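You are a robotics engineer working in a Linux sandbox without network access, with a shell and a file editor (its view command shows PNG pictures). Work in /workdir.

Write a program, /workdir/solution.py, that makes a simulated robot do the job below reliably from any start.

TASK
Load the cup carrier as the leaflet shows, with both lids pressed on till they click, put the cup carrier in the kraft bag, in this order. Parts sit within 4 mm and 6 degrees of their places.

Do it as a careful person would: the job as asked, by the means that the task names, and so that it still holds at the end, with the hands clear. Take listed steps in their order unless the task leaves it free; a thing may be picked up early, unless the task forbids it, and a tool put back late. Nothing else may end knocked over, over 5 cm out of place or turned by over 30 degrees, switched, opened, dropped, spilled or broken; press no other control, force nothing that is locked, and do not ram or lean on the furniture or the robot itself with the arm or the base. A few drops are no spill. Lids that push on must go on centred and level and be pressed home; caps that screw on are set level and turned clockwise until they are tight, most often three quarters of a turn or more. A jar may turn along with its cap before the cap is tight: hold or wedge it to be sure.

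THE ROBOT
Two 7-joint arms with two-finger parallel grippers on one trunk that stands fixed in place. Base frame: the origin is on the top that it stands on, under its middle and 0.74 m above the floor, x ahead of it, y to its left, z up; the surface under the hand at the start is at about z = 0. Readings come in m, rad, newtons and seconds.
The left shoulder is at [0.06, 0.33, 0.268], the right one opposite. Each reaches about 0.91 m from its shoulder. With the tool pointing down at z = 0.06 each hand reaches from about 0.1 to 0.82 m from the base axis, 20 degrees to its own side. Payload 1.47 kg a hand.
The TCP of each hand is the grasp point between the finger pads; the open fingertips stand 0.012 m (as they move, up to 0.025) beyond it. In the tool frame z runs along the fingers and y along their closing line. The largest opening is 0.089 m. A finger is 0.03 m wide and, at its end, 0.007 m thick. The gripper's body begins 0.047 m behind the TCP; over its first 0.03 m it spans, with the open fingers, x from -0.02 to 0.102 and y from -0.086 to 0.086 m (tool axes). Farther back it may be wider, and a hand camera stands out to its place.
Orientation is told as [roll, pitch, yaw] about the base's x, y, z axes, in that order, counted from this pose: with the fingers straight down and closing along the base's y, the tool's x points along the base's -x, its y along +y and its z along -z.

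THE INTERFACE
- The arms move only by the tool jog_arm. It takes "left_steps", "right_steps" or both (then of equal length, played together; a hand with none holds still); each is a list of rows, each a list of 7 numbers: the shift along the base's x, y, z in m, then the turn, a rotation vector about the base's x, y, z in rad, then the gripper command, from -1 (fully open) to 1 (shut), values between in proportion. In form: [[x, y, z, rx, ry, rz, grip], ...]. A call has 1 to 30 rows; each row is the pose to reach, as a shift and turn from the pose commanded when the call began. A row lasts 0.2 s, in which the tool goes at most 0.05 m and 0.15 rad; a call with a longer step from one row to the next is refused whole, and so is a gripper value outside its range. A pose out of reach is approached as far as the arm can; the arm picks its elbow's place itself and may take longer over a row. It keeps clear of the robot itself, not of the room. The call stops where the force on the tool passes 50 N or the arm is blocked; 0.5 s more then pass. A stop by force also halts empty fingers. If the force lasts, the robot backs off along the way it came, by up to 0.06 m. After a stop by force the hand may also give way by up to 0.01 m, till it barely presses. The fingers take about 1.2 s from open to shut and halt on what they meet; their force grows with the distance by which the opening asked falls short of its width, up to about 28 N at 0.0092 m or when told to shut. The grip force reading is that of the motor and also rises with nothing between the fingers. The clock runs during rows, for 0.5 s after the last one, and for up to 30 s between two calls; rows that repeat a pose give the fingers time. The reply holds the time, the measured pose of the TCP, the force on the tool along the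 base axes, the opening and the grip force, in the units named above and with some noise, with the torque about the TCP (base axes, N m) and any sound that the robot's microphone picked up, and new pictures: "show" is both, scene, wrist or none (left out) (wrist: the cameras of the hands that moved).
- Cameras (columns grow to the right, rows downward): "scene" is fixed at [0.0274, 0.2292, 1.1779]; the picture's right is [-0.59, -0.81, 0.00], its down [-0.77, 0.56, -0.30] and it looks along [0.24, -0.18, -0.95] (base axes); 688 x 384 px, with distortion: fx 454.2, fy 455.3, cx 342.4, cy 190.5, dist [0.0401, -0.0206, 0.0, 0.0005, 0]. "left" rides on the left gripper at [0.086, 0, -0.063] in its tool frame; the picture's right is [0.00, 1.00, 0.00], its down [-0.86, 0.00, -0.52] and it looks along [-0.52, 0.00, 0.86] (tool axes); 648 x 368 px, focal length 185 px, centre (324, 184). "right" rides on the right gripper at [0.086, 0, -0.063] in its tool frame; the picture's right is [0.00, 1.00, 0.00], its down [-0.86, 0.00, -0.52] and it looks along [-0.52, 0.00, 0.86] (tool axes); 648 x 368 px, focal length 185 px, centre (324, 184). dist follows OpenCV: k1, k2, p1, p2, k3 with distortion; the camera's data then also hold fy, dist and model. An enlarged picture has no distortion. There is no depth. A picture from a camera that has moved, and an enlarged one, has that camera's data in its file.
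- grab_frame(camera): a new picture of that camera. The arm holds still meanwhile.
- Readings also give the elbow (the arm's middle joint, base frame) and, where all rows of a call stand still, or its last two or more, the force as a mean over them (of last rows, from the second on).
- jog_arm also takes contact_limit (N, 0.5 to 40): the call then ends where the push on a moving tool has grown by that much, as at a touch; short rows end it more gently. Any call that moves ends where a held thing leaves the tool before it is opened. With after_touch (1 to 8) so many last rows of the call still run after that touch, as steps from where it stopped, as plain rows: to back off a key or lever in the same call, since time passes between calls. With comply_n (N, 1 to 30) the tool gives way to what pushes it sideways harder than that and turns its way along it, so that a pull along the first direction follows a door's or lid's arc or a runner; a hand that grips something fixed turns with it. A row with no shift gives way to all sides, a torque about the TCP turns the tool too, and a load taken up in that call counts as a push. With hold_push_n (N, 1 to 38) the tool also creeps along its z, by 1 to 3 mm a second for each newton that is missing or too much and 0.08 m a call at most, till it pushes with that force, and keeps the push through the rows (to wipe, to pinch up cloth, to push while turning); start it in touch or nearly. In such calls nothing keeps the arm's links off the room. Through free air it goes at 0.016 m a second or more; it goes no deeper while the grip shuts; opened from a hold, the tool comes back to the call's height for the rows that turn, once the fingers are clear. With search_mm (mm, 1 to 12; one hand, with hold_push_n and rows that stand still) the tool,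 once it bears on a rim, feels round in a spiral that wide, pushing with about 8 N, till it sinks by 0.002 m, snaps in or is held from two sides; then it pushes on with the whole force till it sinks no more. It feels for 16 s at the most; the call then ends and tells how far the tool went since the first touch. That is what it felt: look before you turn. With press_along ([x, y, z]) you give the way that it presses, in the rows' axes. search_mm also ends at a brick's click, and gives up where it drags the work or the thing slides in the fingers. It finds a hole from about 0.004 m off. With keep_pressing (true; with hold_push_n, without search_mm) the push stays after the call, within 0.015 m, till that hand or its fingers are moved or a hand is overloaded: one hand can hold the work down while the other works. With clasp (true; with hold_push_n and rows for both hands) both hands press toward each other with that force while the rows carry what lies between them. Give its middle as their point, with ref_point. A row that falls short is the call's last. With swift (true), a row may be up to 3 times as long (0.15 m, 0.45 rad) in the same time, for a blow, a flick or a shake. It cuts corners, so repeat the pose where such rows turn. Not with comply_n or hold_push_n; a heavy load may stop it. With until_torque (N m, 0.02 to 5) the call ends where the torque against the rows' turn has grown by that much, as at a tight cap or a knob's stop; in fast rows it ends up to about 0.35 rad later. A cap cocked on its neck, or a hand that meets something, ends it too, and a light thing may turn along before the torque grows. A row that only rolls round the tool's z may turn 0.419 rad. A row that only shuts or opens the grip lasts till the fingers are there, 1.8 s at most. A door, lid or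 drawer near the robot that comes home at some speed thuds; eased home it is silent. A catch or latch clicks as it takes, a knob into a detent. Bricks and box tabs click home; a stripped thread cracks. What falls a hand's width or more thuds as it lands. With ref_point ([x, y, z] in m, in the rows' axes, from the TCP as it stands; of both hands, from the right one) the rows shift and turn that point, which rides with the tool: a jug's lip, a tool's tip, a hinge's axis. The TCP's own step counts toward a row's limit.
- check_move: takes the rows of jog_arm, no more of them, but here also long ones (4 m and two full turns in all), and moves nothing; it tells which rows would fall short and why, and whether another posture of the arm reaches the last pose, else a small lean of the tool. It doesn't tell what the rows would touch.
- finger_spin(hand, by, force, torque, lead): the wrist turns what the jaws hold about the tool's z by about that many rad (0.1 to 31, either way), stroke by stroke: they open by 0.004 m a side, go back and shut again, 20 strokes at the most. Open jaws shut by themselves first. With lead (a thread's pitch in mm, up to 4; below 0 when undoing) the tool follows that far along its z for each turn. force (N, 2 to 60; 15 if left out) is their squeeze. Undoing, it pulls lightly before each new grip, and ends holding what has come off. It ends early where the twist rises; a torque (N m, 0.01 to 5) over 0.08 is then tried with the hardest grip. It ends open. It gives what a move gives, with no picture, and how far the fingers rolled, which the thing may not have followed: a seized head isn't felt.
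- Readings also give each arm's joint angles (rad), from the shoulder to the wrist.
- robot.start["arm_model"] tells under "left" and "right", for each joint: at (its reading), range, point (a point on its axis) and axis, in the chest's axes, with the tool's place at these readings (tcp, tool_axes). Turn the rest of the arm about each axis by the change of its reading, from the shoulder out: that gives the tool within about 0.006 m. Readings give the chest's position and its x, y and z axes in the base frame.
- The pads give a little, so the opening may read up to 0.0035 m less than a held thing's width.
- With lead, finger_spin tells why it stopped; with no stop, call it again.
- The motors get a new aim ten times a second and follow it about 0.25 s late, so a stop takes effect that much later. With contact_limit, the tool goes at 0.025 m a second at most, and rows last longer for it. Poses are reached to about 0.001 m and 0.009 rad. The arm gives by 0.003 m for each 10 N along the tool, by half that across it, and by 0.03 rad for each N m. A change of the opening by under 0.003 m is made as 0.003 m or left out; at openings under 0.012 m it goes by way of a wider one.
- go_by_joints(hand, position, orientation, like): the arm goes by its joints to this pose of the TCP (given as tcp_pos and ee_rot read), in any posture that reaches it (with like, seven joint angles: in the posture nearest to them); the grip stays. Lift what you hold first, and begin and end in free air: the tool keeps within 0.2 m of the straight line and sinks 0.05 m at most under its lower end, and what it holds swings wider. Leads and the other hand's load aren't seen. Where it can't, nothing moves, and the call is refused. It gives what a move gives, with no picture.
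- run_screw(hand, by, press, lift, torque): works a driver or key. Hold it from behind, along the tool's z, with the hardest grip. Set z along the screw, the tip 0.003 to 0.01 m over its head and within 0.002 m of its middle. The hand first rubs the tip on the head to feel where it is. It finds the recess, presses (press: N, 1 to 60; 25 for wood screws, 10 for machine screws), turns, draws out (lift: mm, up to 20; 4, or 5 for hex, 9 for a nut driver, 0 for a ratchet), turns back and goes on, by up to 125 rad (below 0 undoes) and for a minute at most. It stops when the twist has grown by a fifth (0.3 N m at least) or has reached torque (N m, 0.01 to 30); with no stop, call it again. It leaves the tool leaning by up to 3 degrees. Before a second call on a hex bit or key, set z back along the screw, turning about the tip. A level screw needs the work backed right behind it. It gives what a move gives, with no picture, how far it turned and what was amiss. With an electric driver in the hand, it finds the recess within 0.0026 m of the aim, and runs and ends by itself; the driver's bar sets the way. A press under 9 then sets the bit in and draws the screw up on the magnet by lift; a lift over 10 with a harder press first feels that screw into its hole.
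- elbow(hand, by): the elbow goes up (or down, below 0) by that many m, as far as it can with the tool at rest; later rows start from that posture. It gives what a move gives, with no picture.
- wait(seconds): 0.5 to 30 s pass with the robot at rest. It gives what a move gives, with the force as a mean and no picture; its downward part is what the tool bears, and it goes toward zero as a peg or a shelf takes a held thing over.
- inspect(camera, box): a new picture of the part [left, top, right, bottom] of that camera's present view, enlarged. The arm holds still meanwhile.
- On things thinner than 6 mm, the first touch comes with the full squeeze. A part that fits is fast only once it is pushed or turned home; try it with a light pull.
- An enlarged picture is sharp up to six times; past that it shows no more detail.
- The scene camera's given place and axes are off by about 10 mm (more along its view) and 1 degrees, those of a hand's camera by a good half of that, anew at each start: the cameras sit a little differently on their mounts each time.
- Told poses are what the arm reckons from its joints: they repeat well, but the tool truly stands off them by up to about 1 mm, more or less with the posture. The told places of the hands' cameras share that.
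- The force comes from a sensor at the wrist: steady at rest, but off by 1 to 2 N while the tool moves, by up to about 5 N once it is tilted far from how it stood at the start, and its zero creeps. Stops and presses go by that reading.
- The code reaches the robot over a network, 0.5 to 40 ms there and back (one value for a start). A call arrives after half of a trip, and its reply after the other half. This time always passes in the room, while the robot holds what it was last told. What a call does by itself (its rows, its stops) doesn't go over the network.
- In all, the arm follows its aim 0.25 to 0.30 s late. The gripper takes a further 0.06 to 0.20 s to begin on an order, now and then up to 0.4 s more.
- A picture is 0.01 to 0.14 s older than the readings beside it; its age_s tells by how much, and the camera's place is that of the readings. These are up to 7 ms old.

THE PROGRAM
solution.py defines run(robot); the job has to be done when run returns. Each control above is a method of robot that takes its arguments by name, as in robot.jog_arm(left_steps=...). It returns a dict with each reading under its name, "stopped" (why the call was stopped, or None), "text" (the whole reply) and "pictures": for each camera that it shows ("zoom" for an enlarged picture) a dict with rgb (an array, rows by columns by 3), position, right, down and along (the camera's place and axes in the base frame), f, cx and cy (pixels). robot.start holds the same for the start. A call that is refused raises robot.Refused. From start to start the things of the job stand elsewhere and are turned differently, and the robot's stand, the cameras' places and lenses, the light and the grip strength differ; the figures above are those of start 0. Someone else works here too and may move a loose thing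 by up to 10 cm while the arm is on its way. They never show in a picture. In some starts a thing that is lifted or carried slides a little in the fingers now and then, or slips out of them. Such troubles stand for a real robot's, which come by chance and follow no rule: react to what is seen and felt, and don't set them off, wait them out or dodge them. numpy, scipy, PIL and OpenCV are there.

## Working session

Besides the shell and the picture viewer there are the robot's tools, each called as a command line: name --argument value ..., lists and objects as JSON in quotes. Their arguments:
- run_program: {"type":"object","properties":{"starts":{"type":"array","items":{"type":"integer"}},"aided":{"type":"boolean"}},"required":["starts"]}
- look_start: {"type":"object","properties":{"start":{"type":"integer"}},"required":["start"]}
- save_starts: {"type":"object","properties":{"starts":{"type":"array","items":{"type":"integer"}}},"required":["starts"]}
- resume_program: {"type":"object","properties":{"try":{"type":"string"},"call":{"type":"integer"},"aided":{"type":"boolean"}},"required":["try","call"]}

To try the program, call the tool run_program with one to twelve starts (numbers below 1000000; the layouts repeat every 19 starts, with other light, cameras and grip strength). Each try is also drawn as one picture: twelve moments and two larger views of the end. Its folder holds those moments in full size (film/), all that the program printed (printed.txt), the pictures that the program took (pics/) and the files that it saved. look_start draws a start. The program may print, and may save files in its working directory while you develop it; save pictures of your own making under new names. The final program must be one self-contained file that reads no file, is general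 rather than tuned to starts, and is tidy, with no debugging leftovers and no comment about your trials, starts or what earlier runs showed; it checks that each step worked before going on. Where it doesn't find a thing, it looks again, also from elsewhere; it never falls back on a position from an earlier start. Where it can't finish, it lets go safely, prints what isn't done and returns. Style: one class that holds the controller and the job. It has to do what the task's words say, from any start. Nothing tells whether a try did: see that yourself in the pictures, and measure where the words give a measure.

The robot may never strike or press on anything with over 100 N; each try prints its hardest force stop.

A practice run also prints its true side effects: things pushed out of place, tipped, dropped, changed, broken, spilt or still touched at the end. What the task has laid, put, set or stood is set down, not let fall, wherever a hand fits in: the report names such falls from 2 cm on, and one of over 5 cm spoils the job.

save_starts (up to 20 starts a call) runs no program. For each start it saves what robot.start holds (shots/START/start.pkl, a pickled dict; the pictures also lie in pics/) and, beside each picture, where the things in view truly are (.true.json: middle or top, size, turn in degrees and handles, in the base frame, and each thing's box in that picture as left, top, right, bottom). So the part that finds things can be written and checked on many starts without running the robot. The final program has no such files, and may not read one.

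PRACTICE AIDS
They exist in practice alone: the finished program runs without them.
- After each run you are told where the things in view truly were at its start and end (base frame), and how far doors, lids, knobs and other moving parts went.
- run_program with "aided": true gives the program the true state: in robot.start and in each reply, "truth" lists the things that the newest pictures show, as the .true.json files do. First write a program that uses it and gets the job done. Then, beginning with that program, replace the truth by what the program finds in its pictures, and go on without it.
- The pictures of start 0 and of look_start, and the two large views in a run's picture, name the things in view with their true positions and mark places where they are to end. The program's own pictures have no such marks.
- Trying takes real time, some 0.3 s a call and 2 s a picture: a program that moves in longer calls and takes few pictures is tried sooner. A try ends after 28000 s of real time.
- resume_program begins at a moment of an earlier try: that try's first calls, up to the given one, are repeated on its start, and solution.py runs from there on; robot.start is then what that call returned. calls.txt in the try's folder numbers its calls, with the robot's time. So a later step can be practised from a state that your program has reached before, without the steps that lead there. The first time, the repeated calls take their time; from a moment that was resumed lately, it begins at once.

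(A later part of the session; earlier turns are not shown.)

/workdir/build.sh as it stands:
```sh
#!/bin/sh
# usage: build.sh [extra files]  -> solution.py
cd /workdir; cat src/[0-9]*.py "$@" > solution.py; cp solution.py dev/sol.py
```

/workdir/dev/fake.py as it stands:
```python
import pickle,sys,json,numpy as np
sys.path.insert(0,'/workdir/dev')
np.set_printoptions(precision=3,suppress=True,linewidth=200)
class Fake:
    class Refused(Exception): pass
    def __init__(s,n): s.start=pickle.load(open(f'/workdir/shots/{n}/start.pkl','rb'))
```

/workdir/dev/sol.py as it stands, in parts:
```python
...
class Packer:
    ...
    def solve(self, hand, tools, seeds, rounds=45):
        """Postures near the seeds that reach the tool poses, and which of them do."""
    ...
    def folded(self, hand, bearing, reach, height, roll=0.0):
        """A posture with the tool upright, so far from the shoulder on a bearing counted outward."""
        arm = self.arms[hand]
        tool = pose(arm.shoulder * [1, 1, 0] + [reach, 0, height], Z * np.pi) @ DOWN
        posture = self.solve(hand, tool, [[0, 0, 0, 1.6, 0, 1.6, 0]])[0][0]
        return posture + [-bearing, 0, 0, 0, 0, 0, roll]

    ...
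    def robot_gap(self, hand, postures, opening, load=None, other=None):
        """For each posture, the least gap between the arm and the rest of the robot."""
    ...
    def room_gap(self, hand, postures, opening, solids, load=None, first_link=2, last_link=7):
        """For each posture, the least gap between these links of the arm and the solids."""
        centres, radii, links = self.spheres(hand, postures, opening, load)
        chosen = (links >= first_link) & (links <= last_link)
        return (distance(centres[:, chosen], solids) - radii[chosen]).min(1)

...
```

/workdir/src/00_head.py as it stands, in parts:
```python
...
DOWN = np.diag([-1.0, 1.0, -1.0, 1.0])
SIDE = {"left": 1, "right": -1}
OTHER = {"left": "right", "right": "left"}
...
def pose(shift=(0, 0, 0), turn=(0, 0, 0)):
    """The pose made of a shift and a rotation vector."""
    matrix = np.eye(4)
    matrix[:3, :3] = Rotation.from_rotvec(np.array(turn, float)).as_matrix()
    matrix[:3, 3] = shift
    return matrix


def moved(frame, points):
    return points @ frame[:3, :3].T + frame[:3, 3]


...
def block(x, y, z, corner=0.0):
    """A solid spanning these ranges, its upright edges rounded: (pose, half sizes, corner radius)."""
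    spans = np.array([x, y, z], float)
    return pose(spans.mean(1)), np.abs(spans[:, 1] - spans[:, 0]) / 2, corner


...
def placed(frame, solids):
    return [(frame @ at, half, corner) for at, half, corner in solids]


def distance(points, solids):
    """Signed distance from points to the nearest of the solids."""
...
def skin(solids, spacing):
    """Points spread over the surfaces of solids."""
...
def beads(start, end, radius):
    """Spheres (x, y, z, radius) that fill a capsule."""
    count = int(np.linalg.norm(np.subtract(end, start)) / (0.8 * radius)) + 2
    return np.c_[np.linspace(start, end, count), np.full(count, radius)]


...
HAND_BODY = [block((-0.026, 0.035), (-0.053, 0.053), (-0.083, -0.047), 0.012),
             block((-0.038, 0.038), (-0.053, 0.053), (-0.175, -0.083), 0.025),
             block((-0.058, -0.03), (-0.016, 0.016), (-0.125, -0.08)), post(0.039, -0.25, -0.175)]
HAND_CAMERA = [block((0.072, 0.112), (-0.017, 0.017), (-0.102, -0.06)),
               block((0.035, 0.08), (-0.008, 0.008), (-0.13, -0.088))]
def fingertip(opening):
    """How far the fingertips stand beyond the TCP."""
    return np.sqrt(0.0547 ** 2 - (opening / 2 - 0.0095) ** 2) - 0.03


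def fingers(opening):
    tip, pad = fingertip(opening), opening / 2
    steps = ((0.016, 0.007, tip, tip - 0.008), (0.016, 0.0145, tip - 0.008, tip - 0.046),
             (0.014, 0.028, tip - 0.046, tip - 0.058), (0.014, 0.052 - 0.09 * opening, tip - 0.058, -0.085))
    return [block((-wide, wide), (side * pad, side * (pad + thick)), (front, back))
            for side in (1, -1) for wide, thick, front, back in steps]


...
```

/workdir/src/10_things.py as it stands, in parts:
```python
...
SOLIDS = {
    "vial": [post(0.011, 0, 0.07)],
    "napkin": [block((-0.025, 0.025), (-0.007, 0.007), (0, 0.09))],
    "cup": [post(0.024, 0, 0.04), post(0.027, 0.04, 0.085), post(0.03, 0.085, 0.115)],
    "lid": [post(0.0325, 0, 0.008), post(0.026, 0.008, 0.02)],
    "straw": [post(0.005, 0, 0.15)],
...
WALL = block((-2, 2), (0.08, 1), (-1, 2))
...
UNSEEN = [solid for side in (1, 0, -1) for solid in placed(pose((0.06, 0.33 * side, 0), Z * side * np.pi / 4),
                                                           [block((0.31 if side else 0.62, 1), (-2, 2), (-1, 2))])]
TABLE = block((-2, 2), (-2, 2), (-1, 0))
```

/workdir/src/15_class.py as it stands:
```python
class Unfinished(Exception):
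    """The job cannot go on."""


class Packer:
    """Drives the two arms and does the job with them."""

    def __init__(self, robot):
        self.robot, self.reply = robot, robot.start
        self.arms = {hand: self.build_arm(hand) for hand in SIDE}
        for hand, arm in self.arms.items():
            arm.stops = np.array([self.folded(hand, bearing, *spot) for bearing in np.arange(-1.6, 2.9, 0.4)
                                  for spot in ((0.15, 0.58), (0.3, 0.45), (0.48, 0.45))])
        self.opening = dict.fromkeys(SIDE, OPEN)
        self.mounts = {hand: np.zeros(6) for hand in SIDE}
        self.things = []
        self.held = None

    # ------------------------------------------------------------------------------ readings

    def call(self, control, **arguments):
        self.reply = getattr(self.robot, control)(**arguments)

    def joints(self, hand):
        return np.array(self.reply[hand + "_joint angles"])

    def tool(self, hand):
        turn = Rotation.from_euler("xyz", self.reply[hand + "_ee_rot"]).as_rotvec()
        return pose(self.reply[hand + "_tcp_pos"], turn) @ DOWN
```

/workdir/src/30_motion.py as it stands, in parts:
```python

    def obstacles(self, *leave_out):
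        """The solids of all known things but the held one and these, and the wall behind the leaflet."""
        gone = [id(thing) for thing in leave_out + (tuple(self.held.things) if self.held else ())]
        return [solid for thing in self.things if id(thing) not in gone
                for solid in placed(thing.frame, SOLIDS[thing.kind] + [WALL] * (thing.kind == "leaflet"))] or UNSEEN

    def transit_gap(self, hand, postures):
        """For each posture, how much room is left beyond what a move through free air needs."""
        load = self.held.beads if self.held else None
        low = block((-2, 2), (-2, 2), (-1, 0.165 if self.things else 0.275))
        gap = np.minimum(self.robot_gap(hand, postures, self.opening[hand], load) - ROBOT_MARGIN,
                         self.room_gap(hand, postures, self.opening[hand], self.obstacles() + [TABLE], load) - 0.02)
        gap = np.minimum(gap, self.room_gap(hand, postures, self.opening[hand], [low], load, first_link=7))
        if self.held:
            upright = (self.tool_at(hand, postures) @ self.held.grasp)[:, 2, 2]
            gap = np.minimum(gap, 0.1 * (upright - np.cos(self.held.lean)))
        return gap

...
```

run_program --starts '[11,12,13,14,15,16,17,18]' --aided true

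```text
start 11: the program ran to its end; ended at 116 s after 97 calls; force stops 0; side effects: none; picture: runs/012_start11/film.png
truly, at the start (base frame, m): cup carrier middle [0.228, 0.077, 0.089], turned -47.0 degrees; black tea cup middle [0.245, 0.263, 0.058], turned 172.0 degrees; syrup vial middle [0.437, 0.378, 0.035], turned -9.0 degrees; green tea cup middle [0.373, 0.624, 0.058], turned -21.0 degrees; paper-wrapped straw middle [0.35, 0.42, 0.08], turned -108.0 degrees; paper-wrapped straw middle [0.302, 0.435, 0.08], turned -108.0 degrees; napkin bundle middle [0.231, 0.458, 0.05], turned 162.0 degrees; sip lid middle [0.347, 0.337, 0.01], turned -175.0 degrees; sip lid middle [0.352, 0.246, 0.01], turned 175.0 degrees; kraft bag middle [0.259, -0.21, 0.075]
truly, at the end (base frame, m): cup carrier middle [0.228, 0.077, 0.089], turned -47.0 degrees; black tea cup middle [0.245, 0.263, 0.058], turned 172.0 degrees; syrup vial middle [0.437, 0.378, 0.035], turned -9.0 degrees; green tea cup middle [0.373, 0.624, 0.058], turned -21.0 degrees; syrup vial middle [0.018, 0.601, 0.035], turned -83.0 degrees; paper-wrapped straw middle [0.35, 0.42, 0.08], turned -108.0 degrees; paper-wrapped straw middle [0.302, 0.435, 0.08], turned -108.0 degrees; napkin bundle middle [0.231, 0.458, 0.05], turned 162.0 degrees; sip lid middle [0.347, 0.337, 0.01], turned -175.0 degrees; sip lid middle [0.352, 0.246, 0.01], turned 175.0 degrees; kraft bag middle [0.259, -0.21, 0.075]
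right (0.3, -0.28) 5 22.2
right (0.26, -0.06) 5 39.2
left (0.26, 0.06) 5 67.1
left (0.3, 0.28) 5 82.4
left (0.25, 0.52) 5 98.3
left (0.08, 0.58) 5 113.8

start 12: the program ran to its end; ended at 116 s after 97 calls; force stops 0; side effects: none; picture: runs/012_start12/film.png
truly, at the start (base frame, m): cup carrier middle [0.287, -0.255, 0.089], turned 128.0 degrees; black tea cup middle [0.278, -0.087, 0.058], turned -111.0 degrees; syrup vial middle [0.388, 0.254, 0.035], turned -139.0 degrees; green tea cup middle [-0.014, 0.202, 0.058], turned -95.0 degrees; syrup vial middle [0.31, 0.237, 0.035], turned -160.0 degrees; paper-wrapped straw middle [0.376, 0.141, 0.08], turned -75.0 degrees; paper-wrapped straw middle [0.328, 0.128, 0.08], turned -75.0 degrees; napkin bundle middle [0.255, 0.109, 0.05], turned -165.0 degrees; sip lid middle [0.089, -0.165, 0.01], turned -157.0 degrees; sip lid middle [0.119, 0.044, 0.01], turned -6.0 degrees; kraft bag middle [0.259, -0.51, 0.075]
truly, at the end (base frame, m): cup carrier middle [0.287, -0.255, 0.089], turned 128.0 degrees; black tea cup middle [0.278, -0.087, 0.058], turned -111.0 degrees; syrup vial middle [0.388, 0.254, 0.035], turned -139.0 degrees; green tea cup middle [-0.014, 0.202, 0.058], turned -95.0 degrees; syrup vial middle [0.31, 0.237, 0.035], turned -160.0 degrees; paper-wrapped straw middle [0.376, 0.141, 0.08], turned -75.0 degrees; paper-wrapped straw middle [0.328, 0.128, 0.08], turned -75.0 degrees; napkin bundle middle [0.255, 0.109, 0.05], turned -165.0 degrees; sip lid middle [0.089, -0.165, 0.01], turned -157.0 degrees; sip lid middle [0.119, 0.044, 0.01], turned -6.0 degrees; kraft bag middle [0.259, -0.51, 0.075]
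right (0.3, -0.28) 5 23.2
right (0.26, -0.06) 5 38.9
left (0.26, 0.06) 5 66.5
left (0.3, 0.28) 5 82.0
left (0.25, 0.52) 5 97.9
left (0.08, 0.58) 5 113.7

start 13: the program ran to its end; ended at 116 s after 97 calls; force stops 0; side effects: none; picture: runs/012_start13/film.png
truly, at the start (base frame, m): cup carrier middle [0.264, 0.013, 0.089], turned -171.0 degrees; black tea cup middle [0.386, 0.186, 0.058], turned -62.0 degrees; syrup vial middle [0.12, 0.574, 0.035], turned 135.0 degrees; green tea cup middle [0.26, 0.252, 0.058], turned -32.0 degrees; syrup vial middle [0.381, 0.425, 0.035], turned 130.0 degrees; paper-wrapped straw middle [0.287, 0.444, 0.08], turned -69.0 degrees; paper-wrapped straw middle [0.241, 0.426, 0.08], turned -69.0 degrees; napkin bundle middle [0.17, 0.399, 0.05], turned -159.0 degrees; sip lid middle [0.061, 0.158, 0.01], turned 154.0 degrees; sip lid middle [0.233, 0.561, 0.01], turned -73.0 degrees; kraft bag middle [0.259, -0.21, 0.075]
truly, at the end (base frame, m): cup carrier middle [0.264, 0.013, 0.089], turned -171.0 degrees; black tea cup middle [0.386, 0.186, 0.058], turned -62.0 degrees; syrup vial middle [0.12, 0.574, 0.035], turned 135.0 degrees; green tea cup middle [0.26, 0.252, 0.058], turned -32.0 degrees; syrup vial middle [0.381, 0.425, 0.035], turned 130.0 degrees; sip lid middle [0.061, 0.158, 0.01], turned 154.0 degrees; sip lid middle [0.233, 0.561, 0.01], turned -73.0 degrees; kraft bag middle [0.259, -0.21, 0.075]
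right (0.3, -0.28) 5 23.1
right (0.26, -0.06) 5 40.1
left (0.26, 0.06) 5 67.3
left (0.3, 0.28) 5 82.6
left (0.25, 0.52) 5 98.4
left (0.08, 0.58) 5 113.9

start 14: the program ran to its end; ended at 116 s after 97 calls; force stops 0; side effects: none; picture: runs/012_start14/film.png
truly, at the start (base frame, m): cup carrier middle [0.147, -0.124, 0.089], turned -70.0 degrees; black tea cup middle [0.356, -0.148, 0.058], turned -57.0 degrees; syrup vial middle [0.409, 0.314, 0.035], turned 92.0 degrees; green tea cup middle [0.4, 0.098, 0.058], turned -91.0 degrees; syrup vial middle [0.158, 0.175, 0.035], turned 84.0 degrees; paper-wrapped straw middle [0.346, 0.248, 0.08], turned -88.0 degrees; paper-wrapped straw middle [0.296, 0.246, 0.08], turned -88.0 degrees; napkin bundle middle [0.221, 0.244, 0.05], turned -178.0 degrees; sip lid middle [0.24, 0.091, 0.01], turned -64.0 degrees; sip lid middle [0.242, 0.346, 0.01], turned -102.0 degrees; kraft bag middle [0.259, -0.41, 0.075]; leaflet middle [0.563, -0.078, 0.133], turned -92.0 degrees
truly, at the end (base frame, m): cup carrier middle [0.147, -0.124, 0.089], turned -70.0 degrees; black tea cup middle [0.356, -0.148, 0.058], turned -57.0 degrees; syrup vial middle [0.409, 0.314, 0.035], turned 92.0 degrees; green tea cup middle [0.4, 0.098, 0.058], turned -91.0 degrees; syrup vial middle [0.158, 0.175, 0.035], turned 84.0 degrees; paper-wrapped straw middle [0.346, 0.248, 0.08], turned -88.0 degrees; paper-wrapped straw middle [0.296, 0.246, 0.08], turned -88.0 degrees; napkin bundle middle [0.221, 0.244, 0.05], turned -178.0 degrees; sip lid middle [0.24, 0.091, 0.01], turned -64.0 degrees; sip lid middle [0.242, 0.346, 0.01], turned -102.0 degrees; kraft bag middle [0.259, -0.41, 0.075]
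right (0.3, -0.28) 5 22.7
right (0.26, -0.06) 5 39.6
left (0.26, 0.06) 5 66.8
left (0.3, 0.28) 5 82.0
left (0.25, 0.52) 5 97.7
left (0.08, 0.58) 5 113.1

start 15: the program ran to its end; ended at 114 s after 96 calls; force stops 0; side effects: none; picture: runs/012_start15/film.png
truly, at the start (base frame, m): cup carrier middle [0.263, 0.04, 0.089], turned 14.0 degrees; black tea cup middle [0.247, 0.243, 0.058], turned -111.0 degrees; syrup vial middle [0.198, 0.162, 0.035], turned -136.0 degrees; green tea cup middle [0.21, 0.573, 0.058], turned -101.0 degrees; syrup vial middle [0.283, 0.525, 0.035], turned 47.0 degrees; paper-wrapped straw middle [0.423, 0.398, 0.08], turned -84.0 degrees; paper-wrapped straw middle [0.373, 0.393, 0.08], turned -84.0 degrees; napkin bundle middle [0.298, 0.385, 0.05], turned -174.0 degrees; sip lid middle [0.409, 0.181, 0.01], turned -40.0 degrees; sip lid middle [0.131, 0.434, 0.01], turned 46.0 degrees; kraft bag middle [0.259, -0.21, 0.075]
truly, at the end (base frame, m): cup carrier middle [0.263, 0.04, 0.089], turned 14.0 degrees; black tea cup middle [0.247, 0.243, 0.058], turned -111.0 degrees; syrup vial middle [0.198, 0.162, 0.035], turned -136.0 degrees; green tea cup middle [0.21, 0.573, 0.058], turned -101.0 degrees; syrup vial middle [0.283, 0.525, 0.035], turned 47.0 degrees; paper-wrapped straw middle [0.423, 0.398, 0.08], turned -84.0 degrees; paper-wrapped straw middle [0.373, 0.393, 0.08], turned -84.0 degrees; napkin bundle middle [0.298, 0.385, 0.05], turned -174.0 degrees; sip lid middle [0.409, 0.181, 0.01], turned -40.0 degrees; sip lid middle [0.131, 0.434, 0.01], turned 46.0 degrees; kraft bag middle [0.259, -0.21, 0.075]
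right (0.3, -0.28) 5 19.7
right (0.26, -0.06) 5 36.9
left (0.26, 0.06) 5 64.2
left (0.3, 0.28) 5 79.9
left (0.25, 0.52) 5 96.0
left (0.08, 0.58) 5 111.7

start 16: the program ran to its end; ended at 114 s after 96 calls; force stops 0; side effects: none; picture: runs/012_start16/film.png
truly, at the start (base frame, m): cup carrier middle [0.228, 0.124, 0.089], turned -20.0 degrees; black tea cup middle [0.317, 0.302, 0.058], turned -23.0 degrees; syrup vial middle [0.17, 0.686, 0.035], turned 77.0 degrees; green tea cup middle [0.346, 0.521, 0.058], turned 14.0 degrees; syrup vial middle [0.339, 0.388, 0.035], turned -17.0 degrees; paper-wrapped straw middle [0.269, 0.51, 0.08], turned -89.0 degrees; paper-wrapped straw middle [0.219, 0.509, 0.08], turned -89.0 degrees; napkin bundle middle [0.144, 0.508, 0.05], turned -179.0 degrees; sip lid middle [0.213, 0.359, 0.01], turned -163.0 degrees; sip lid middle [-0.008, 0.576, 0.01], turned -157.0 degrees; kraft bag middle [0.259, -0.11, 0.075]
truly, at the end (base frame, m): cup carrier middle [0.228, 0.124, 0.089], turned -20.0 degrees; black tea cup middle [0.317, 0.302, 0.058], turned -23.0 degrees; syrup vial middle [0.17, 0.686, 0.035], turned 77.0 degrees; green tea cup middle [0.346, 0.521, 0.058], turned 14.0 degrees; syrup vial middle [0.339, 0.388, 0.035], turned -17.0 degrees; paper-wrapped straw middle [0.269, 0.51, 0.08], turned -89.0 degrees; paper-wrapped straw middle [0.219, 0.509, 0.08], turned -89.0 degrees; napkin bundle middle [0.144, 0.508, 0.05], turned -179.0 degrees; sip lid middle [0.213, 0.359, 0.01], turned -163.0 degrees; sip lid middle [-0.008, 0.576, 0.01], turned -157.0 degrees; kraft bag middle [0.259, -0.11, 0.075]
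right (0.3, -0.28) 5 19.3
right (0.26, -0.06) 5 36.3
left (0.26, 0.06) 5 63.5
left (0.3, 0.28) 5 80.3
left (0.25, 0.52) 5 96.1
left (0.08, 0.58) 5 111.6

start 17: the program ran to its end; ended at 118 s after 97 calls; force stops 0; side effects: none; picture: runs/012_start17/film.png
truly, at the start (base frame, m): cup carrier middle [0.094, -0.202, 0.089], turned 3.0 degrees; black tea cup middle [0.269, -0.034, 0.058], turned -148.0 degrees; syrup vial middle [0.402, 0.242, 0.035], turned 128.0 degrees; green tea cup middle [0.203, 0.234, 0.058], turned 52.0 degrees; syrup vial middle [0.057, 0.137, 0.035], turned 116.0 degrees; paper-wrapped straw middle [0.375, 0.077, 0.08], turned -111.0 degrees; paper-wrapped straw middle [0.328, 0.094, 0.08], turned -111.0 degrees; napkin bundle middle [0.258, 0.121, 0.05], turned 159.0 degrees; sip lid middle [0.115, -0.001, 0.01], turned 41.0 degrees; sip lid middle [0.321, -0.267, 0.01], turned 32.0 degrees; kraft bag middle [0.259, -0.51, 0.075]; leaflet middle [0.54, 0.014, 0.133], turned -92.0 degrees
truly, at the end (base frame, m): cup carrier middle [0.094, -0.202, 0.089], turned 3.0 degrees; black tea cup middle [0.269, -0.034, 0.058], turned -148.0 degrees; syrup vial middle [0.402, 0.242, 0.035], turned 128.0 degrees; green tea cup middle [0.203, 0.234, 0.058], turned 52.0 degrees; syrup vial middle [0.057, 0.137, 0.035], turned 116.0 degrees; paper-wrapped straw middle [0.375, 0.077, 0.08], turned -111.0 degrees; paper-wrapped straw middle [0.328, 0.094, 0.08], turned -111.0 degrees; napkin bundle middle [0.258, 0.121, 0.05], turned 159.0 degrees; sip lid middle [0.115, -0.001, 0.01], turned 41.0 degrees; sip lid middle [0.321, -0.267, 0.01], turned 32.0 degrees; kraft bag middle [0.259, -0.51, 0.075]
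right (0.3, -0.28) 5 23.4
right (0.26, -0.06) 5 40.6
left (0.26, 0.06) 5 68.0
left (0.3, 0.28) 5 83.6
left (0.25, 0.52) 5 99.7
left (0.08, 0.58) 5 115.3

start 18: the program ran to its end; ended at 119 s after 98 calls; force stops 0; side effects: none; picture: runs/012_start18/film.png
truly, at the start (base frame, m): cup carrier middle [0.248, -0.187, 0.089], turned -77.0 degrees; black tea cup middle [0.333, 0.263, 0.058], turned -107.0 degrees; syrup vial middle [0.211, 0.322, 0.035], turned 61.0 degrees; green tea cup middle [0.406, -0.103, 0.058], turned -57.0 degrees; syrup vial middle [0.169, 0.045, 0.035], turned 152.0 degrees; paper-wrapped straw middle [0.345, 0.132, 0.08], turned -90.0 degrees; paper-wrapped straw middle [0.295, 0.132, 0.08], turned -90.0 degrees; napkin bundle middle [0.22, 0.131, 0.05], turned -180.0 degrees; sip lid middle [0.351, 0.022, 0.01], turned 127.0 degrees; sip lid middle [0.071, 0.156, 0.01], turned -178.0 degrees; kraft bag middle [0.259, -0.51, 0.075]; leaflet middle [0.577, 0.027, 0.133], turned -94.0 degrees
truly, at the end (base frame, m): cup carrier middle [0.248, -0.187, 0.089], turned -77.0 degrees; black tea cup middle [0.333, 0.263, 0.058], turned -107.0 degrees; syrup vial middle [0.211, 0.322, 0.035], turned 61.0 degrees; green tea cup middle [0.406, -0.103, 0.058], turned -57.0 degrees; syrup vial middle [0.169, 0.045, 0.035], turned 152.0 degrees; paper-wrapped straw middle [0.345, 0.132, 0.08], turned -90.0 degrees; paper-wrapped straw middle [0.295, 0.132, 0.08], turned -90.0 degrees; napkin bundle middle [0.22, 0.131, 0.05], turned -180.0 degrees; sip lid middle [0.351, 0.022, 0.01], turned 127.0 degrees; kraft bag middle [0.259, -0.51, 0.075]
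right (0.3, -0.28) 5 23.9
right (0.26, -0.06) 5 40.8
left (0.26, 0.06) 5 68.7
left (0.3, 0.28) 5 84.8
left (0.25, 0.52) 5 100.5
left (0.08, 0.58) 5 115.7
```

```bash
cd /workdir; mkdir -p data; for d in runs/01[012]_start*; do n=${d##*start}; cp $d/log.pkl data/s$n.pkl; done; ls data; grep -l "no travel" runs/01[012]_start*/printed.txt
```

```text
s0.pkl
s1.pkl
s10.pkl
s11.pkl
s12.pkl
s13.pkl
s14.pkl
s15.pkl
s16.pkl
s17.pkl
s18.pkl
s2.pkl
s3.pkl
s4.pkl
s5.pkl
s6.pkl
s7.pkl
s8.pkl
s9.pkl
```

```bash
cd /workdir && python3 - <<'E'
s=open('src/10_things.py').read()
s=s.replace("WALL = ","BAG_HANDLES = block((-0.095, 0.19), (-0.065, 0.065), (0.15, 0.27))\nWALL = ",1)
s=s.rstrip()+'''


def hold(point, bite, width, spread, yaw=0.0, tilt=0.0, cost=0.0):
    """A way to pinch a thing that is so wide at a point, with the fingertips reaching so far past the point."""
    tool = pose(point, Z * yaw) @ pose(turn=Y * tilt) @ DOWN @ pose(Z * (bite - fingertip(width)))
    return SimpleNamespace(tool=tool, width=width, spread=spread, cost=cost + abs(tilt))


TILTS = (0, 0.15, -0.15, 0.3, -0.3, 0.45, -0.45, 0.6, -0.6)
HOLDS = {
    "vial": [hold((0, 0, 0.06), 0.01, 0.022, 0.042, tilt=tilt) for tilt in TILTS],
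    "cup": [hold((0, 0, 0.107), 0.01, 0.059, 0.082, tilt=tilt) for tilt in TILTS],
    "lid": [hold((0, 0, 0.015 + 0.014 * abs(tilt)), 0.0055, 0.052, 0.076, tilt=tilt, cost=abs(tilt)) for tilt in TILTS[:5]],
    "straw": [hold((0, 0, 0.138), 0.01, 0.01, 0.03, tilt=tilt) for tilt in TILTS],
    "napkin": [hold((x, 0, 0.079), 0.01, 0.014, 0.028, tilt=tilt) for tilt in TILTS for x in (-0.019, 0.019)]
              + [hold((0, y, 0.08), 0.01, 0.05, 0.07, np.pi / 2, tilt, 0.5) for tilt in TILTS for y in (-0.004, 0.004)],
    "carrier": [hold((0, -0.014, 0.165), 0.011, 0.006, 0.026, yaw, tilt) for tilt in TILTS for yaw in (np.pi / 2, -np.pi / 2)],
}


'''
open('src/10_things.py','w').write(s)
s=open('src/30_motion.py').read()
a=s.index("    def obstacles("); b=s.index("    def transit_gap(")
s=s[:a]+'''    def obstacles(self, *leave_out):
        """The solids of all known things but the held one and these, with the wall behind the leaflet."""
        gone = leave_out + ((self.held.thing,) if self.held else ())
        extra = {"leaflet": [WALL], "bag": [] if any(thing.kind == "carrier" for thing in gone) else [BAG_HANDLES]}
        return [solid for thing in self.things if thing not in gone and not (self.held and thing.base is self.held.thing)
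                for solid in placed(thing.frame, SOLIDS[thing.kind] + extra.get(thing.kind, []))] or UNSEEN

'''+s[b:]
open('src/30_motion.py','w').write(s)
s=open('src/15_class.py').read()
s=s.replace('''class Unfinished(''','''class Thing:
    """Something on the table, or seated in another thing, its base."""

    def __init__(self, kind, place, base=None, colour=None):
        self.kind, self.place, self.base, self.colour = kind, place, base, colour

    @property
    def frame(self):
        return self.base.frame @ self.place if self.base else self.place


class Unfinished(''')
open('src/15_class.py','w').write(s)
E
cat > src/40_plan.py <<'E'

    # ------------------------------------------------------------------------------ planning

    @staticmethod
    def hand_room(tools, spread, rise, solids):
        """For each tool pose, the least gap between the hand and the solids on its way straight up."""
        cloud = skin(HAND_BODY + HAND_CAMERA + fingers(spread), 0.012)
        near = [solid for solid in solids if distance(tools[0, :3, 3] + np.outer((0, 0.1, 0.2), Z), [solid]).min() < 0.3]
        points = cloud @ np.swapaxes(tools[:, :3, :3], 1, 2) + tools[:, None, :3, 3]
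        return np.min([distance(points + Z * up, near).min(1) for up in np.linspace(0, rise, 4) ** 2 / rise], 0)

    def station(self, hand, thing, frames, way, solids):
        """The best way to stand over a thing in one of these frames: (merit, tool pose, posture above)."""
        arm, tools = self.arms[hand], frames @ way.tool
        rise = HOVER[thing.kind] - frames[0, 2, 3]
        offset = tools[0, :3, 3] - arm.shoulder
        if np.hypot(*offset[:2]) > 0.85:
            return -1, None, None
        merit = (self.hand_room(tools, way.spread, rise, solids) - 0.003) / 0.015
        seeds = [[-SIDE[hand] * np.arctan2(offset[1], offset[0]) - swivel, -0.3, swivel, 1.9, 0, 1.5, roll]
                 for swivel, roll in ((0, -2), (0, 0), (0, 2), (0.6, -1.5), (-0.6, -1.5), (0.6, 1.5), (-0.6, 1.5))]
        chosen = np.repeat(np.flatnonzero(merit > 0), len(seeds))
        if not len(chosen):
            return -1, None, None
        tools, merit = tools[chosen], np.minimum(merit[chosen], 1)
        postures = np.resize(seeds, (len(chosen), 7))
        load = self.load_beads(thing, np.linalg.inv(way.tool))
        for up in np.linspace(rise, 0, 5):
            postures, good = self.solve(hand, pose(Z * up) @ tools, postures, 30 if up == rise else 8)
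            if up == rise:
                above = postures
            slack = np.minimum(np.minimum(postures - arm.low, arm.high - postures).min(1), postures[:, 3] - 0.5)
            merit = np.minimum(merit, np.where(good, (slack - 0.05) / 0.15, -1))
            keep = merit > 0
            if not keep.any():
                return -1, None, None
            tools, merit, postures, above = tools[keep], merit[keep], postures[keep], above[keep]
            gaps = np.minimum(self.robot_gap(hand, postures, way.spread, load if up > 0.03 else None, arm.other),
                              self.room_gap(hand, postures, way.spread, solids + [TABLE], last_link=6))
            merit = np.minimum(merit, (gaps - 0.017) / 0.025)
        merit -= 0.1 * np.abs(above[:, [2, 4]]).sum(1) + 0.01 * np.abs(above[:, 6])
        best = np.argmax(merit)
        return merit[best], tools[best], above[best]

    @staticmethod
    def load_beads(thing, grasp):
        """Spheres, in the tool frame, round a thing that is held so."""
        return np.c_[moved(grasp, BEADS[thing.kind][:, :3]), BEADS[thing.kind][:, 3]]

    def plan(self, thing, target, barred=()):
        """The hand, hold and stations that best take a thing to a target frame, or None."""
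        solids = self.obstacles(thing)
        starts = thing.frame @ SPINS.get(thing.kind, ROUND)[:1 if thing.kind == "carrier" else None]
        best = SimpleNamespace(merit=-np.inf)
        for way in sorted(HOLDS[thing.kind], key=lambda way: way.cost):
            for hand in SIDE:
                handicap = 0.6 * way.cost + 0.15 * (hand != self.working)
                if best.merit > 0.9 - handicap or (hand, id(way)) in barred:
                    continue
                place = self.station(hand, thing, target @ SPINS.get(thing.kind, ROUND), way, solids)
                if place[0] > max(best.merit + handicap, -0.15):
                    pick = self.station(hand, thing, starts, way, solids)
                    if pick[0] > max(best.merit + handicap, -0.15):
                        best = SimpleNamespace(merit=min(pick[0], place[0]) - handicap, hand=hand, way=way, pick=pick, place=place)
        return best if best.merit > -np.inf else None
E
python3 - <<'E'
s=open('/workdir/src/10_things.py').read()
s=s.rstrip()+'''
ROUND = np.array([pose(turn=Z * yaw) for yaw in np.radians(np.arange(0, 360, 15))])
SPINS = dict.fromkeys(("napkin", "carrier"), ROUND[::12])
HOVER = {"vial": 0.19, "napkin": 0.19, "cup": 0.19, "lid": 0.22, "straw": 0.19, "carrier": 0.27}
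BEADS = {"vial": beads(Z * 0.008, Z * 0.05, 0.013), "straw": beads(Z * 0.006, Z * 0.13, 0.008),
         "cup": beads(Z * 0.02, Z * 0.09, 0.032), "lid": beads(Z * 0.01, Z * 0.011, 0.033),
         "napkin": np.vstack([beads((x, 0, 0.01), (x, 0, 0.08), 0.016) for x in (-0.014, 0.014)]),
         "carrier": np.vstack([beads((-0.078, y, z), (0.078, y, z), 0.034) for y in (-0.037, 0.037) for z in (0.025, 0.075, 0.12)])}
SEATS = {"vial": [(0.049, 0.036, 0.012), (-0.049, 0.036, 0.012)], "napkin": [(0, 0.036, 0.012)],
         "cup": [(-0.0515, -0.0175, 0.012), (0.0515, -0.0175, 0.012)], "straw": [(0.08, 0.036, 0.012), (-0.08, 0.036, 0.012)]}


'''
open('/workdir/src/10_things.py','w').write(s)
s=open('/workdir/src/15_class.py').read()
s=s.replace('''        self.opening = dict''','''            arm.other = self.folded(OTHER[hand], 2.8, 0.35, 0.5)
        self.working = "left"
        self.opening = dict''')
open('/workdir/src/15_class.py','w').write(s)
E
./build.sh; cat >> dev/fake.py <<'E'
def load(n): return pickle.load(open(f'/workdir/data/s{n}.pkl','rb'))
def truths(T):
    import sol
    K={'cup carrier':'carrier','black tea cup':'cup','green tea cup':'cup','syrup vial':'vial','paper-wrapped straw':'straw','napkin bundle':'napkin','sip lid':'lid','kraft bag':'bag','leaflet':'leaflet','straw stand':'stand'}
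    out=[]
    for t in T:
        if t['name'] not in K: continue
        k=K[t['name']]
        if k=='bag':
            c=np.array(t['corners']); d=c[2]-c[1]; f=sol.pose((*c.mean(0)[:2],0),sol.Z*np.arctan2(d[1],d[0]))
        else: f=sol.pose((*t['centre'][:2],t['foot_top_z'][0]),sol.Z*np.radians(t['yaw']))
        if not any(o.kind==k and np.linalg.norm(o.frame[:2,3]-f[:2,3])<0.02 for o in out):
            out.append(sol.Thing(k,f,colour={'black':'red','green':'green'}.get(t['name'][:5])))
    return out
E
cat > dev/pl.py <<'E'
import sys,time; sys.path.insert(0,'dev')
from fake import *; from sol import *
for n in map(int,sys.argv[1:]):
    t=time.time(); c=Packer(Fake(n)); c.things=truths(load(n)['truth'])
    of=lambda k:sorted([x for x in c.things if x.kind==k],key=lambda x:x.colour!='red')
    car=of('carrier')[0]; o=[]
    for k in('vial','napkin','cup','lid','straw','carrier'):
        for i,x in enumerate(of(k)):
            base,place=(of('cup')[i],pose(Z*0.115)) if k=='lid' else (of('bag')[0],pose((0.015,0,0.003),Z*np.pi/2)) if k=='carrier' else (car,pose(SEATS[k][i]))
            p=c.plan(x,base.frame@place)
            if p: c.working=p.hand
            tilt=p and np.arcsin((p.way.tool[:3,2]@np.cross(p.way.tool[:3,1],Z)))
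            o.append(k[:3]+(' NONE' if p is None else ' %s%+.0f%s %.1f/%.1f'%(p.hand[0],np.degrees(tilt),'e'*(k=='napkin' and p.way.width>0.03),p.pick[0],p.place[0])))
            x.base,x.place=base,place
    print(n,len(c.things),' | '.join(o),round(time.time()-t),flush=True)
E
export OMP_NUM_THREADS=1 OPENBLAS_NUM_THREADS=1; (python3 dev/pl.py 0 1 2 3 4 5 6 7 8 9 > /tmp/a.txt &  python3 dev/pl.py 10 11 12 13 14 15 16 17 18 > /tmp/b.txt; wait); cat /tmp/a.txt /tmp/b.txt
```

```text
0 13 via l+9 1.0/0.5 | via r+17 0.4/0.4 | nap NONE | cup r+0 1.0/0.9 | cup r+0 1.0/0.9 | lid r+0 1.0/0.9 | lid r+9 1.0/1.0 | str r-17 1.0/0.9 | str r-9 1.0/0.8 | car r+0 0.4/1.0 19
1 13 via r+0 0.2/0.2 | via r+9 1.0/0.5 | nap NONE | cup r+0 1.0/0.9 | cup r+0 0.9/0.9 | lid l-9 1.0/1.0 | lid l+0 1.0/0.9 | str r+0 1.0/0.4 | str r+0 1.0/0.8 | car r+0 0.4/1.0 18
2 13 via l-9 1.0/0.5 | via l+0 1.0/0.2 | nap NONE | cup l+0 1.0/0.9 | cup l+0 1.0/0.9 | lid l+17 -0.0/0.9 | lid r+17 0.2/1.0 | str l+0 0.9/0.8 | str l+0 0.7/0.7 | car l+0 0.4/1.0 21
3 13 via l+9 1.0/0.5 | via l+34 1.0/0.1 | nap NONE | cup l+0 1.0/0.6 | cup l+0 1.0/0.9 | lid NONE | lid l+0 1.0/0.9 | str l+0 1.0/0.8 | str l+17 1.0/1.0 | car l+0 0.4/1.0 22
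4 13 via l-9 1.0/0.5 | via l+9 1.0/0.5 | nap NONE | cup NONE | cup l+9 1.0/0.8 | lid NONE | lid r+0 0.7/0.9 | str r-17 0.9/0.9 | str r+0 0.8/0.8 | car r+0 0.4/1.0 20
5 13 via l+9 1.0/0.5 | via l-9 1.0/0.5 | nap NONE | cup l+0 1.0/0.9 | cup l+17 0.9/1.0 | lid l+0 1.0/0.9 | lid l+0 1.0/0.9 | str l+0 1.0/0.8 | str l+0 1.0/0.8 | car r+0 0.4/1.0 17
6 13 via r-9 0.5/0.5 | via NONE | nap NONE | cup r+0 1.0/0.9 | cup r+0 1.0/0.9 | lid r+9 1.0/1.0 | lid l+0 1.0/0.9 | str l+0 1.0/0.8 | str l+0 1.0/0.7 | car r+0 0.4/1.0 15
7 13 via l+0 0.9/0.2 | via l-9 0.7/0.5 | nap NONE | cup l+0 1.0/0.9 | cup l+0 1.0/0.9 | lid r+17 1.0/1.0 | lid l+17 0.9/1.0 | str l-17 1.0/0.7 | str l+0 1.0/0.8 | car l-9 0.2/0.7 22
8 13 via l+9 1.0/0.5 | via l-9 1.0/0.5 | nap NONE | cup l+17 1.0/1.0 | cup l+0 1.0/0.8 | lid l+0 1.0/0.9 | lid l+0 1.0/0.9 | str r+0 1.0/0.8 | str r+0 1.0/0.8 | car r+0 0.4/1.0 18
9 13 via l+9 1.0/0.5 | via l-9 1.0/0.5 | nap NONE | cup l+0 1.0/0.9 | cup l+0 1.0/0.6 | lid l+0 1.0/0.9 | lid r+17 0.2/1.0 | str r+0 1.0/0.8 | str r+0 1.0/0.8 | car r+0 0.4/1.0 18
10 13 via l+26 0.3/0.2 | via l+0 0.5/0.2 | nap NONE | cup l+0 1.0/0.7 | cup l+0 1.0/0.9 | lid l+0 1.0/0.9 | lid l+0 1.0/0.9 | str l+0 1.0/0.8 | str r+17 1.0/0.9 | car r+0 0.4/1.0 16
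11 13 via l+9 1.0/0.5 | via l+9 1.0/0.4 | nap NONE | cup r+0 1.0/0.9 | cup l+0 1.0/0.9 | lid l+0 1.0/0.9 | lid l+0 1.0/0.9 | str l+0 1.0/0.8 | str l+0 1.0/0.8 | car r+0 0.4/1.0 14
12 13 via l-9 1.0/0.5 | via r+0 1.0/0.0 | nap NONE | cup r+0 1.0/0.9 | cup r+9 0.9/1.0 | lid l-9 1.0/1.0 | lid l+9 0.2/1.0 | str l+0 1.0/0.8 | str l-17 1.0/0.6 | car r+0 0.4/1.0 19
13 13 via NONE | via l+17 1.0/0.3 | nap NONE | cup l+0 1.0/0.9 | cup l+0 0.9/0.9 | lid r-9 1.0/1.0 | lid l+0 1.0/0.9 | str l+0 1.0/0.6 | str l+0 0.9/0.8 | car l-9 0.3/0.7 16
14 13 via l+9 1.0/0.5 | via l+9 0.5/0.5 | nap NONE | cup l-9 1.0/0.9 | cup l+0 1.0/0.4 | lid l+0 1.0/0.9 | lid r-9 0.9/1.0 | str r+9 1.0/0.8 | str r+0 1.0/0.8 | car NONE 20
15 13 via l+9 0.9/0.5 | via l-9 1.0/0.5 | nap NONE | cup l+0 0.8/0.8 | cup l+0 1.0/0.9 | lid l+0 1.0/0.9 | lid NONE | str l+0 1.0/0.8 | str l+0 1.0/0.8 | car l+9 0.3/0.7 18
16 13 via l+9 1.0/0.5 | via l+0 1.0/0.2 | nap NONE | cup l+0 1.0/0.9 | cup l+0 1.0/0.2 | lid l+17 0.5/1.0 | lid l+0 0.9/0.5 | str l+0 1.0/0.8 | str l+9 1.0/0.8 | car l+0 0.4/1.0 21
17 13 via l+9 1.0/0.5 | via l+9 0.6/0.4 | nap NONE | cup NONE | cup l+26 1.0/0.9 | lid NONE | lid l+17 1.0/1.0 | str l+0 1.0/0.8 | str r+0 1.0/0.6 | car NONE 24
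18 13 via l+17 0.6/0.4 | via l-9 1.0/0.5 | nap NONE | cup l-9 1.0/1.0 | cup l+0 1.0/0.9 | lid l+0 1.0/0.9 | lid r-9 1.0/1.0 | str r+0 1.0/0.8 | str r+0 1.0/0.8 | car r+0 0.4/1.0 18
```

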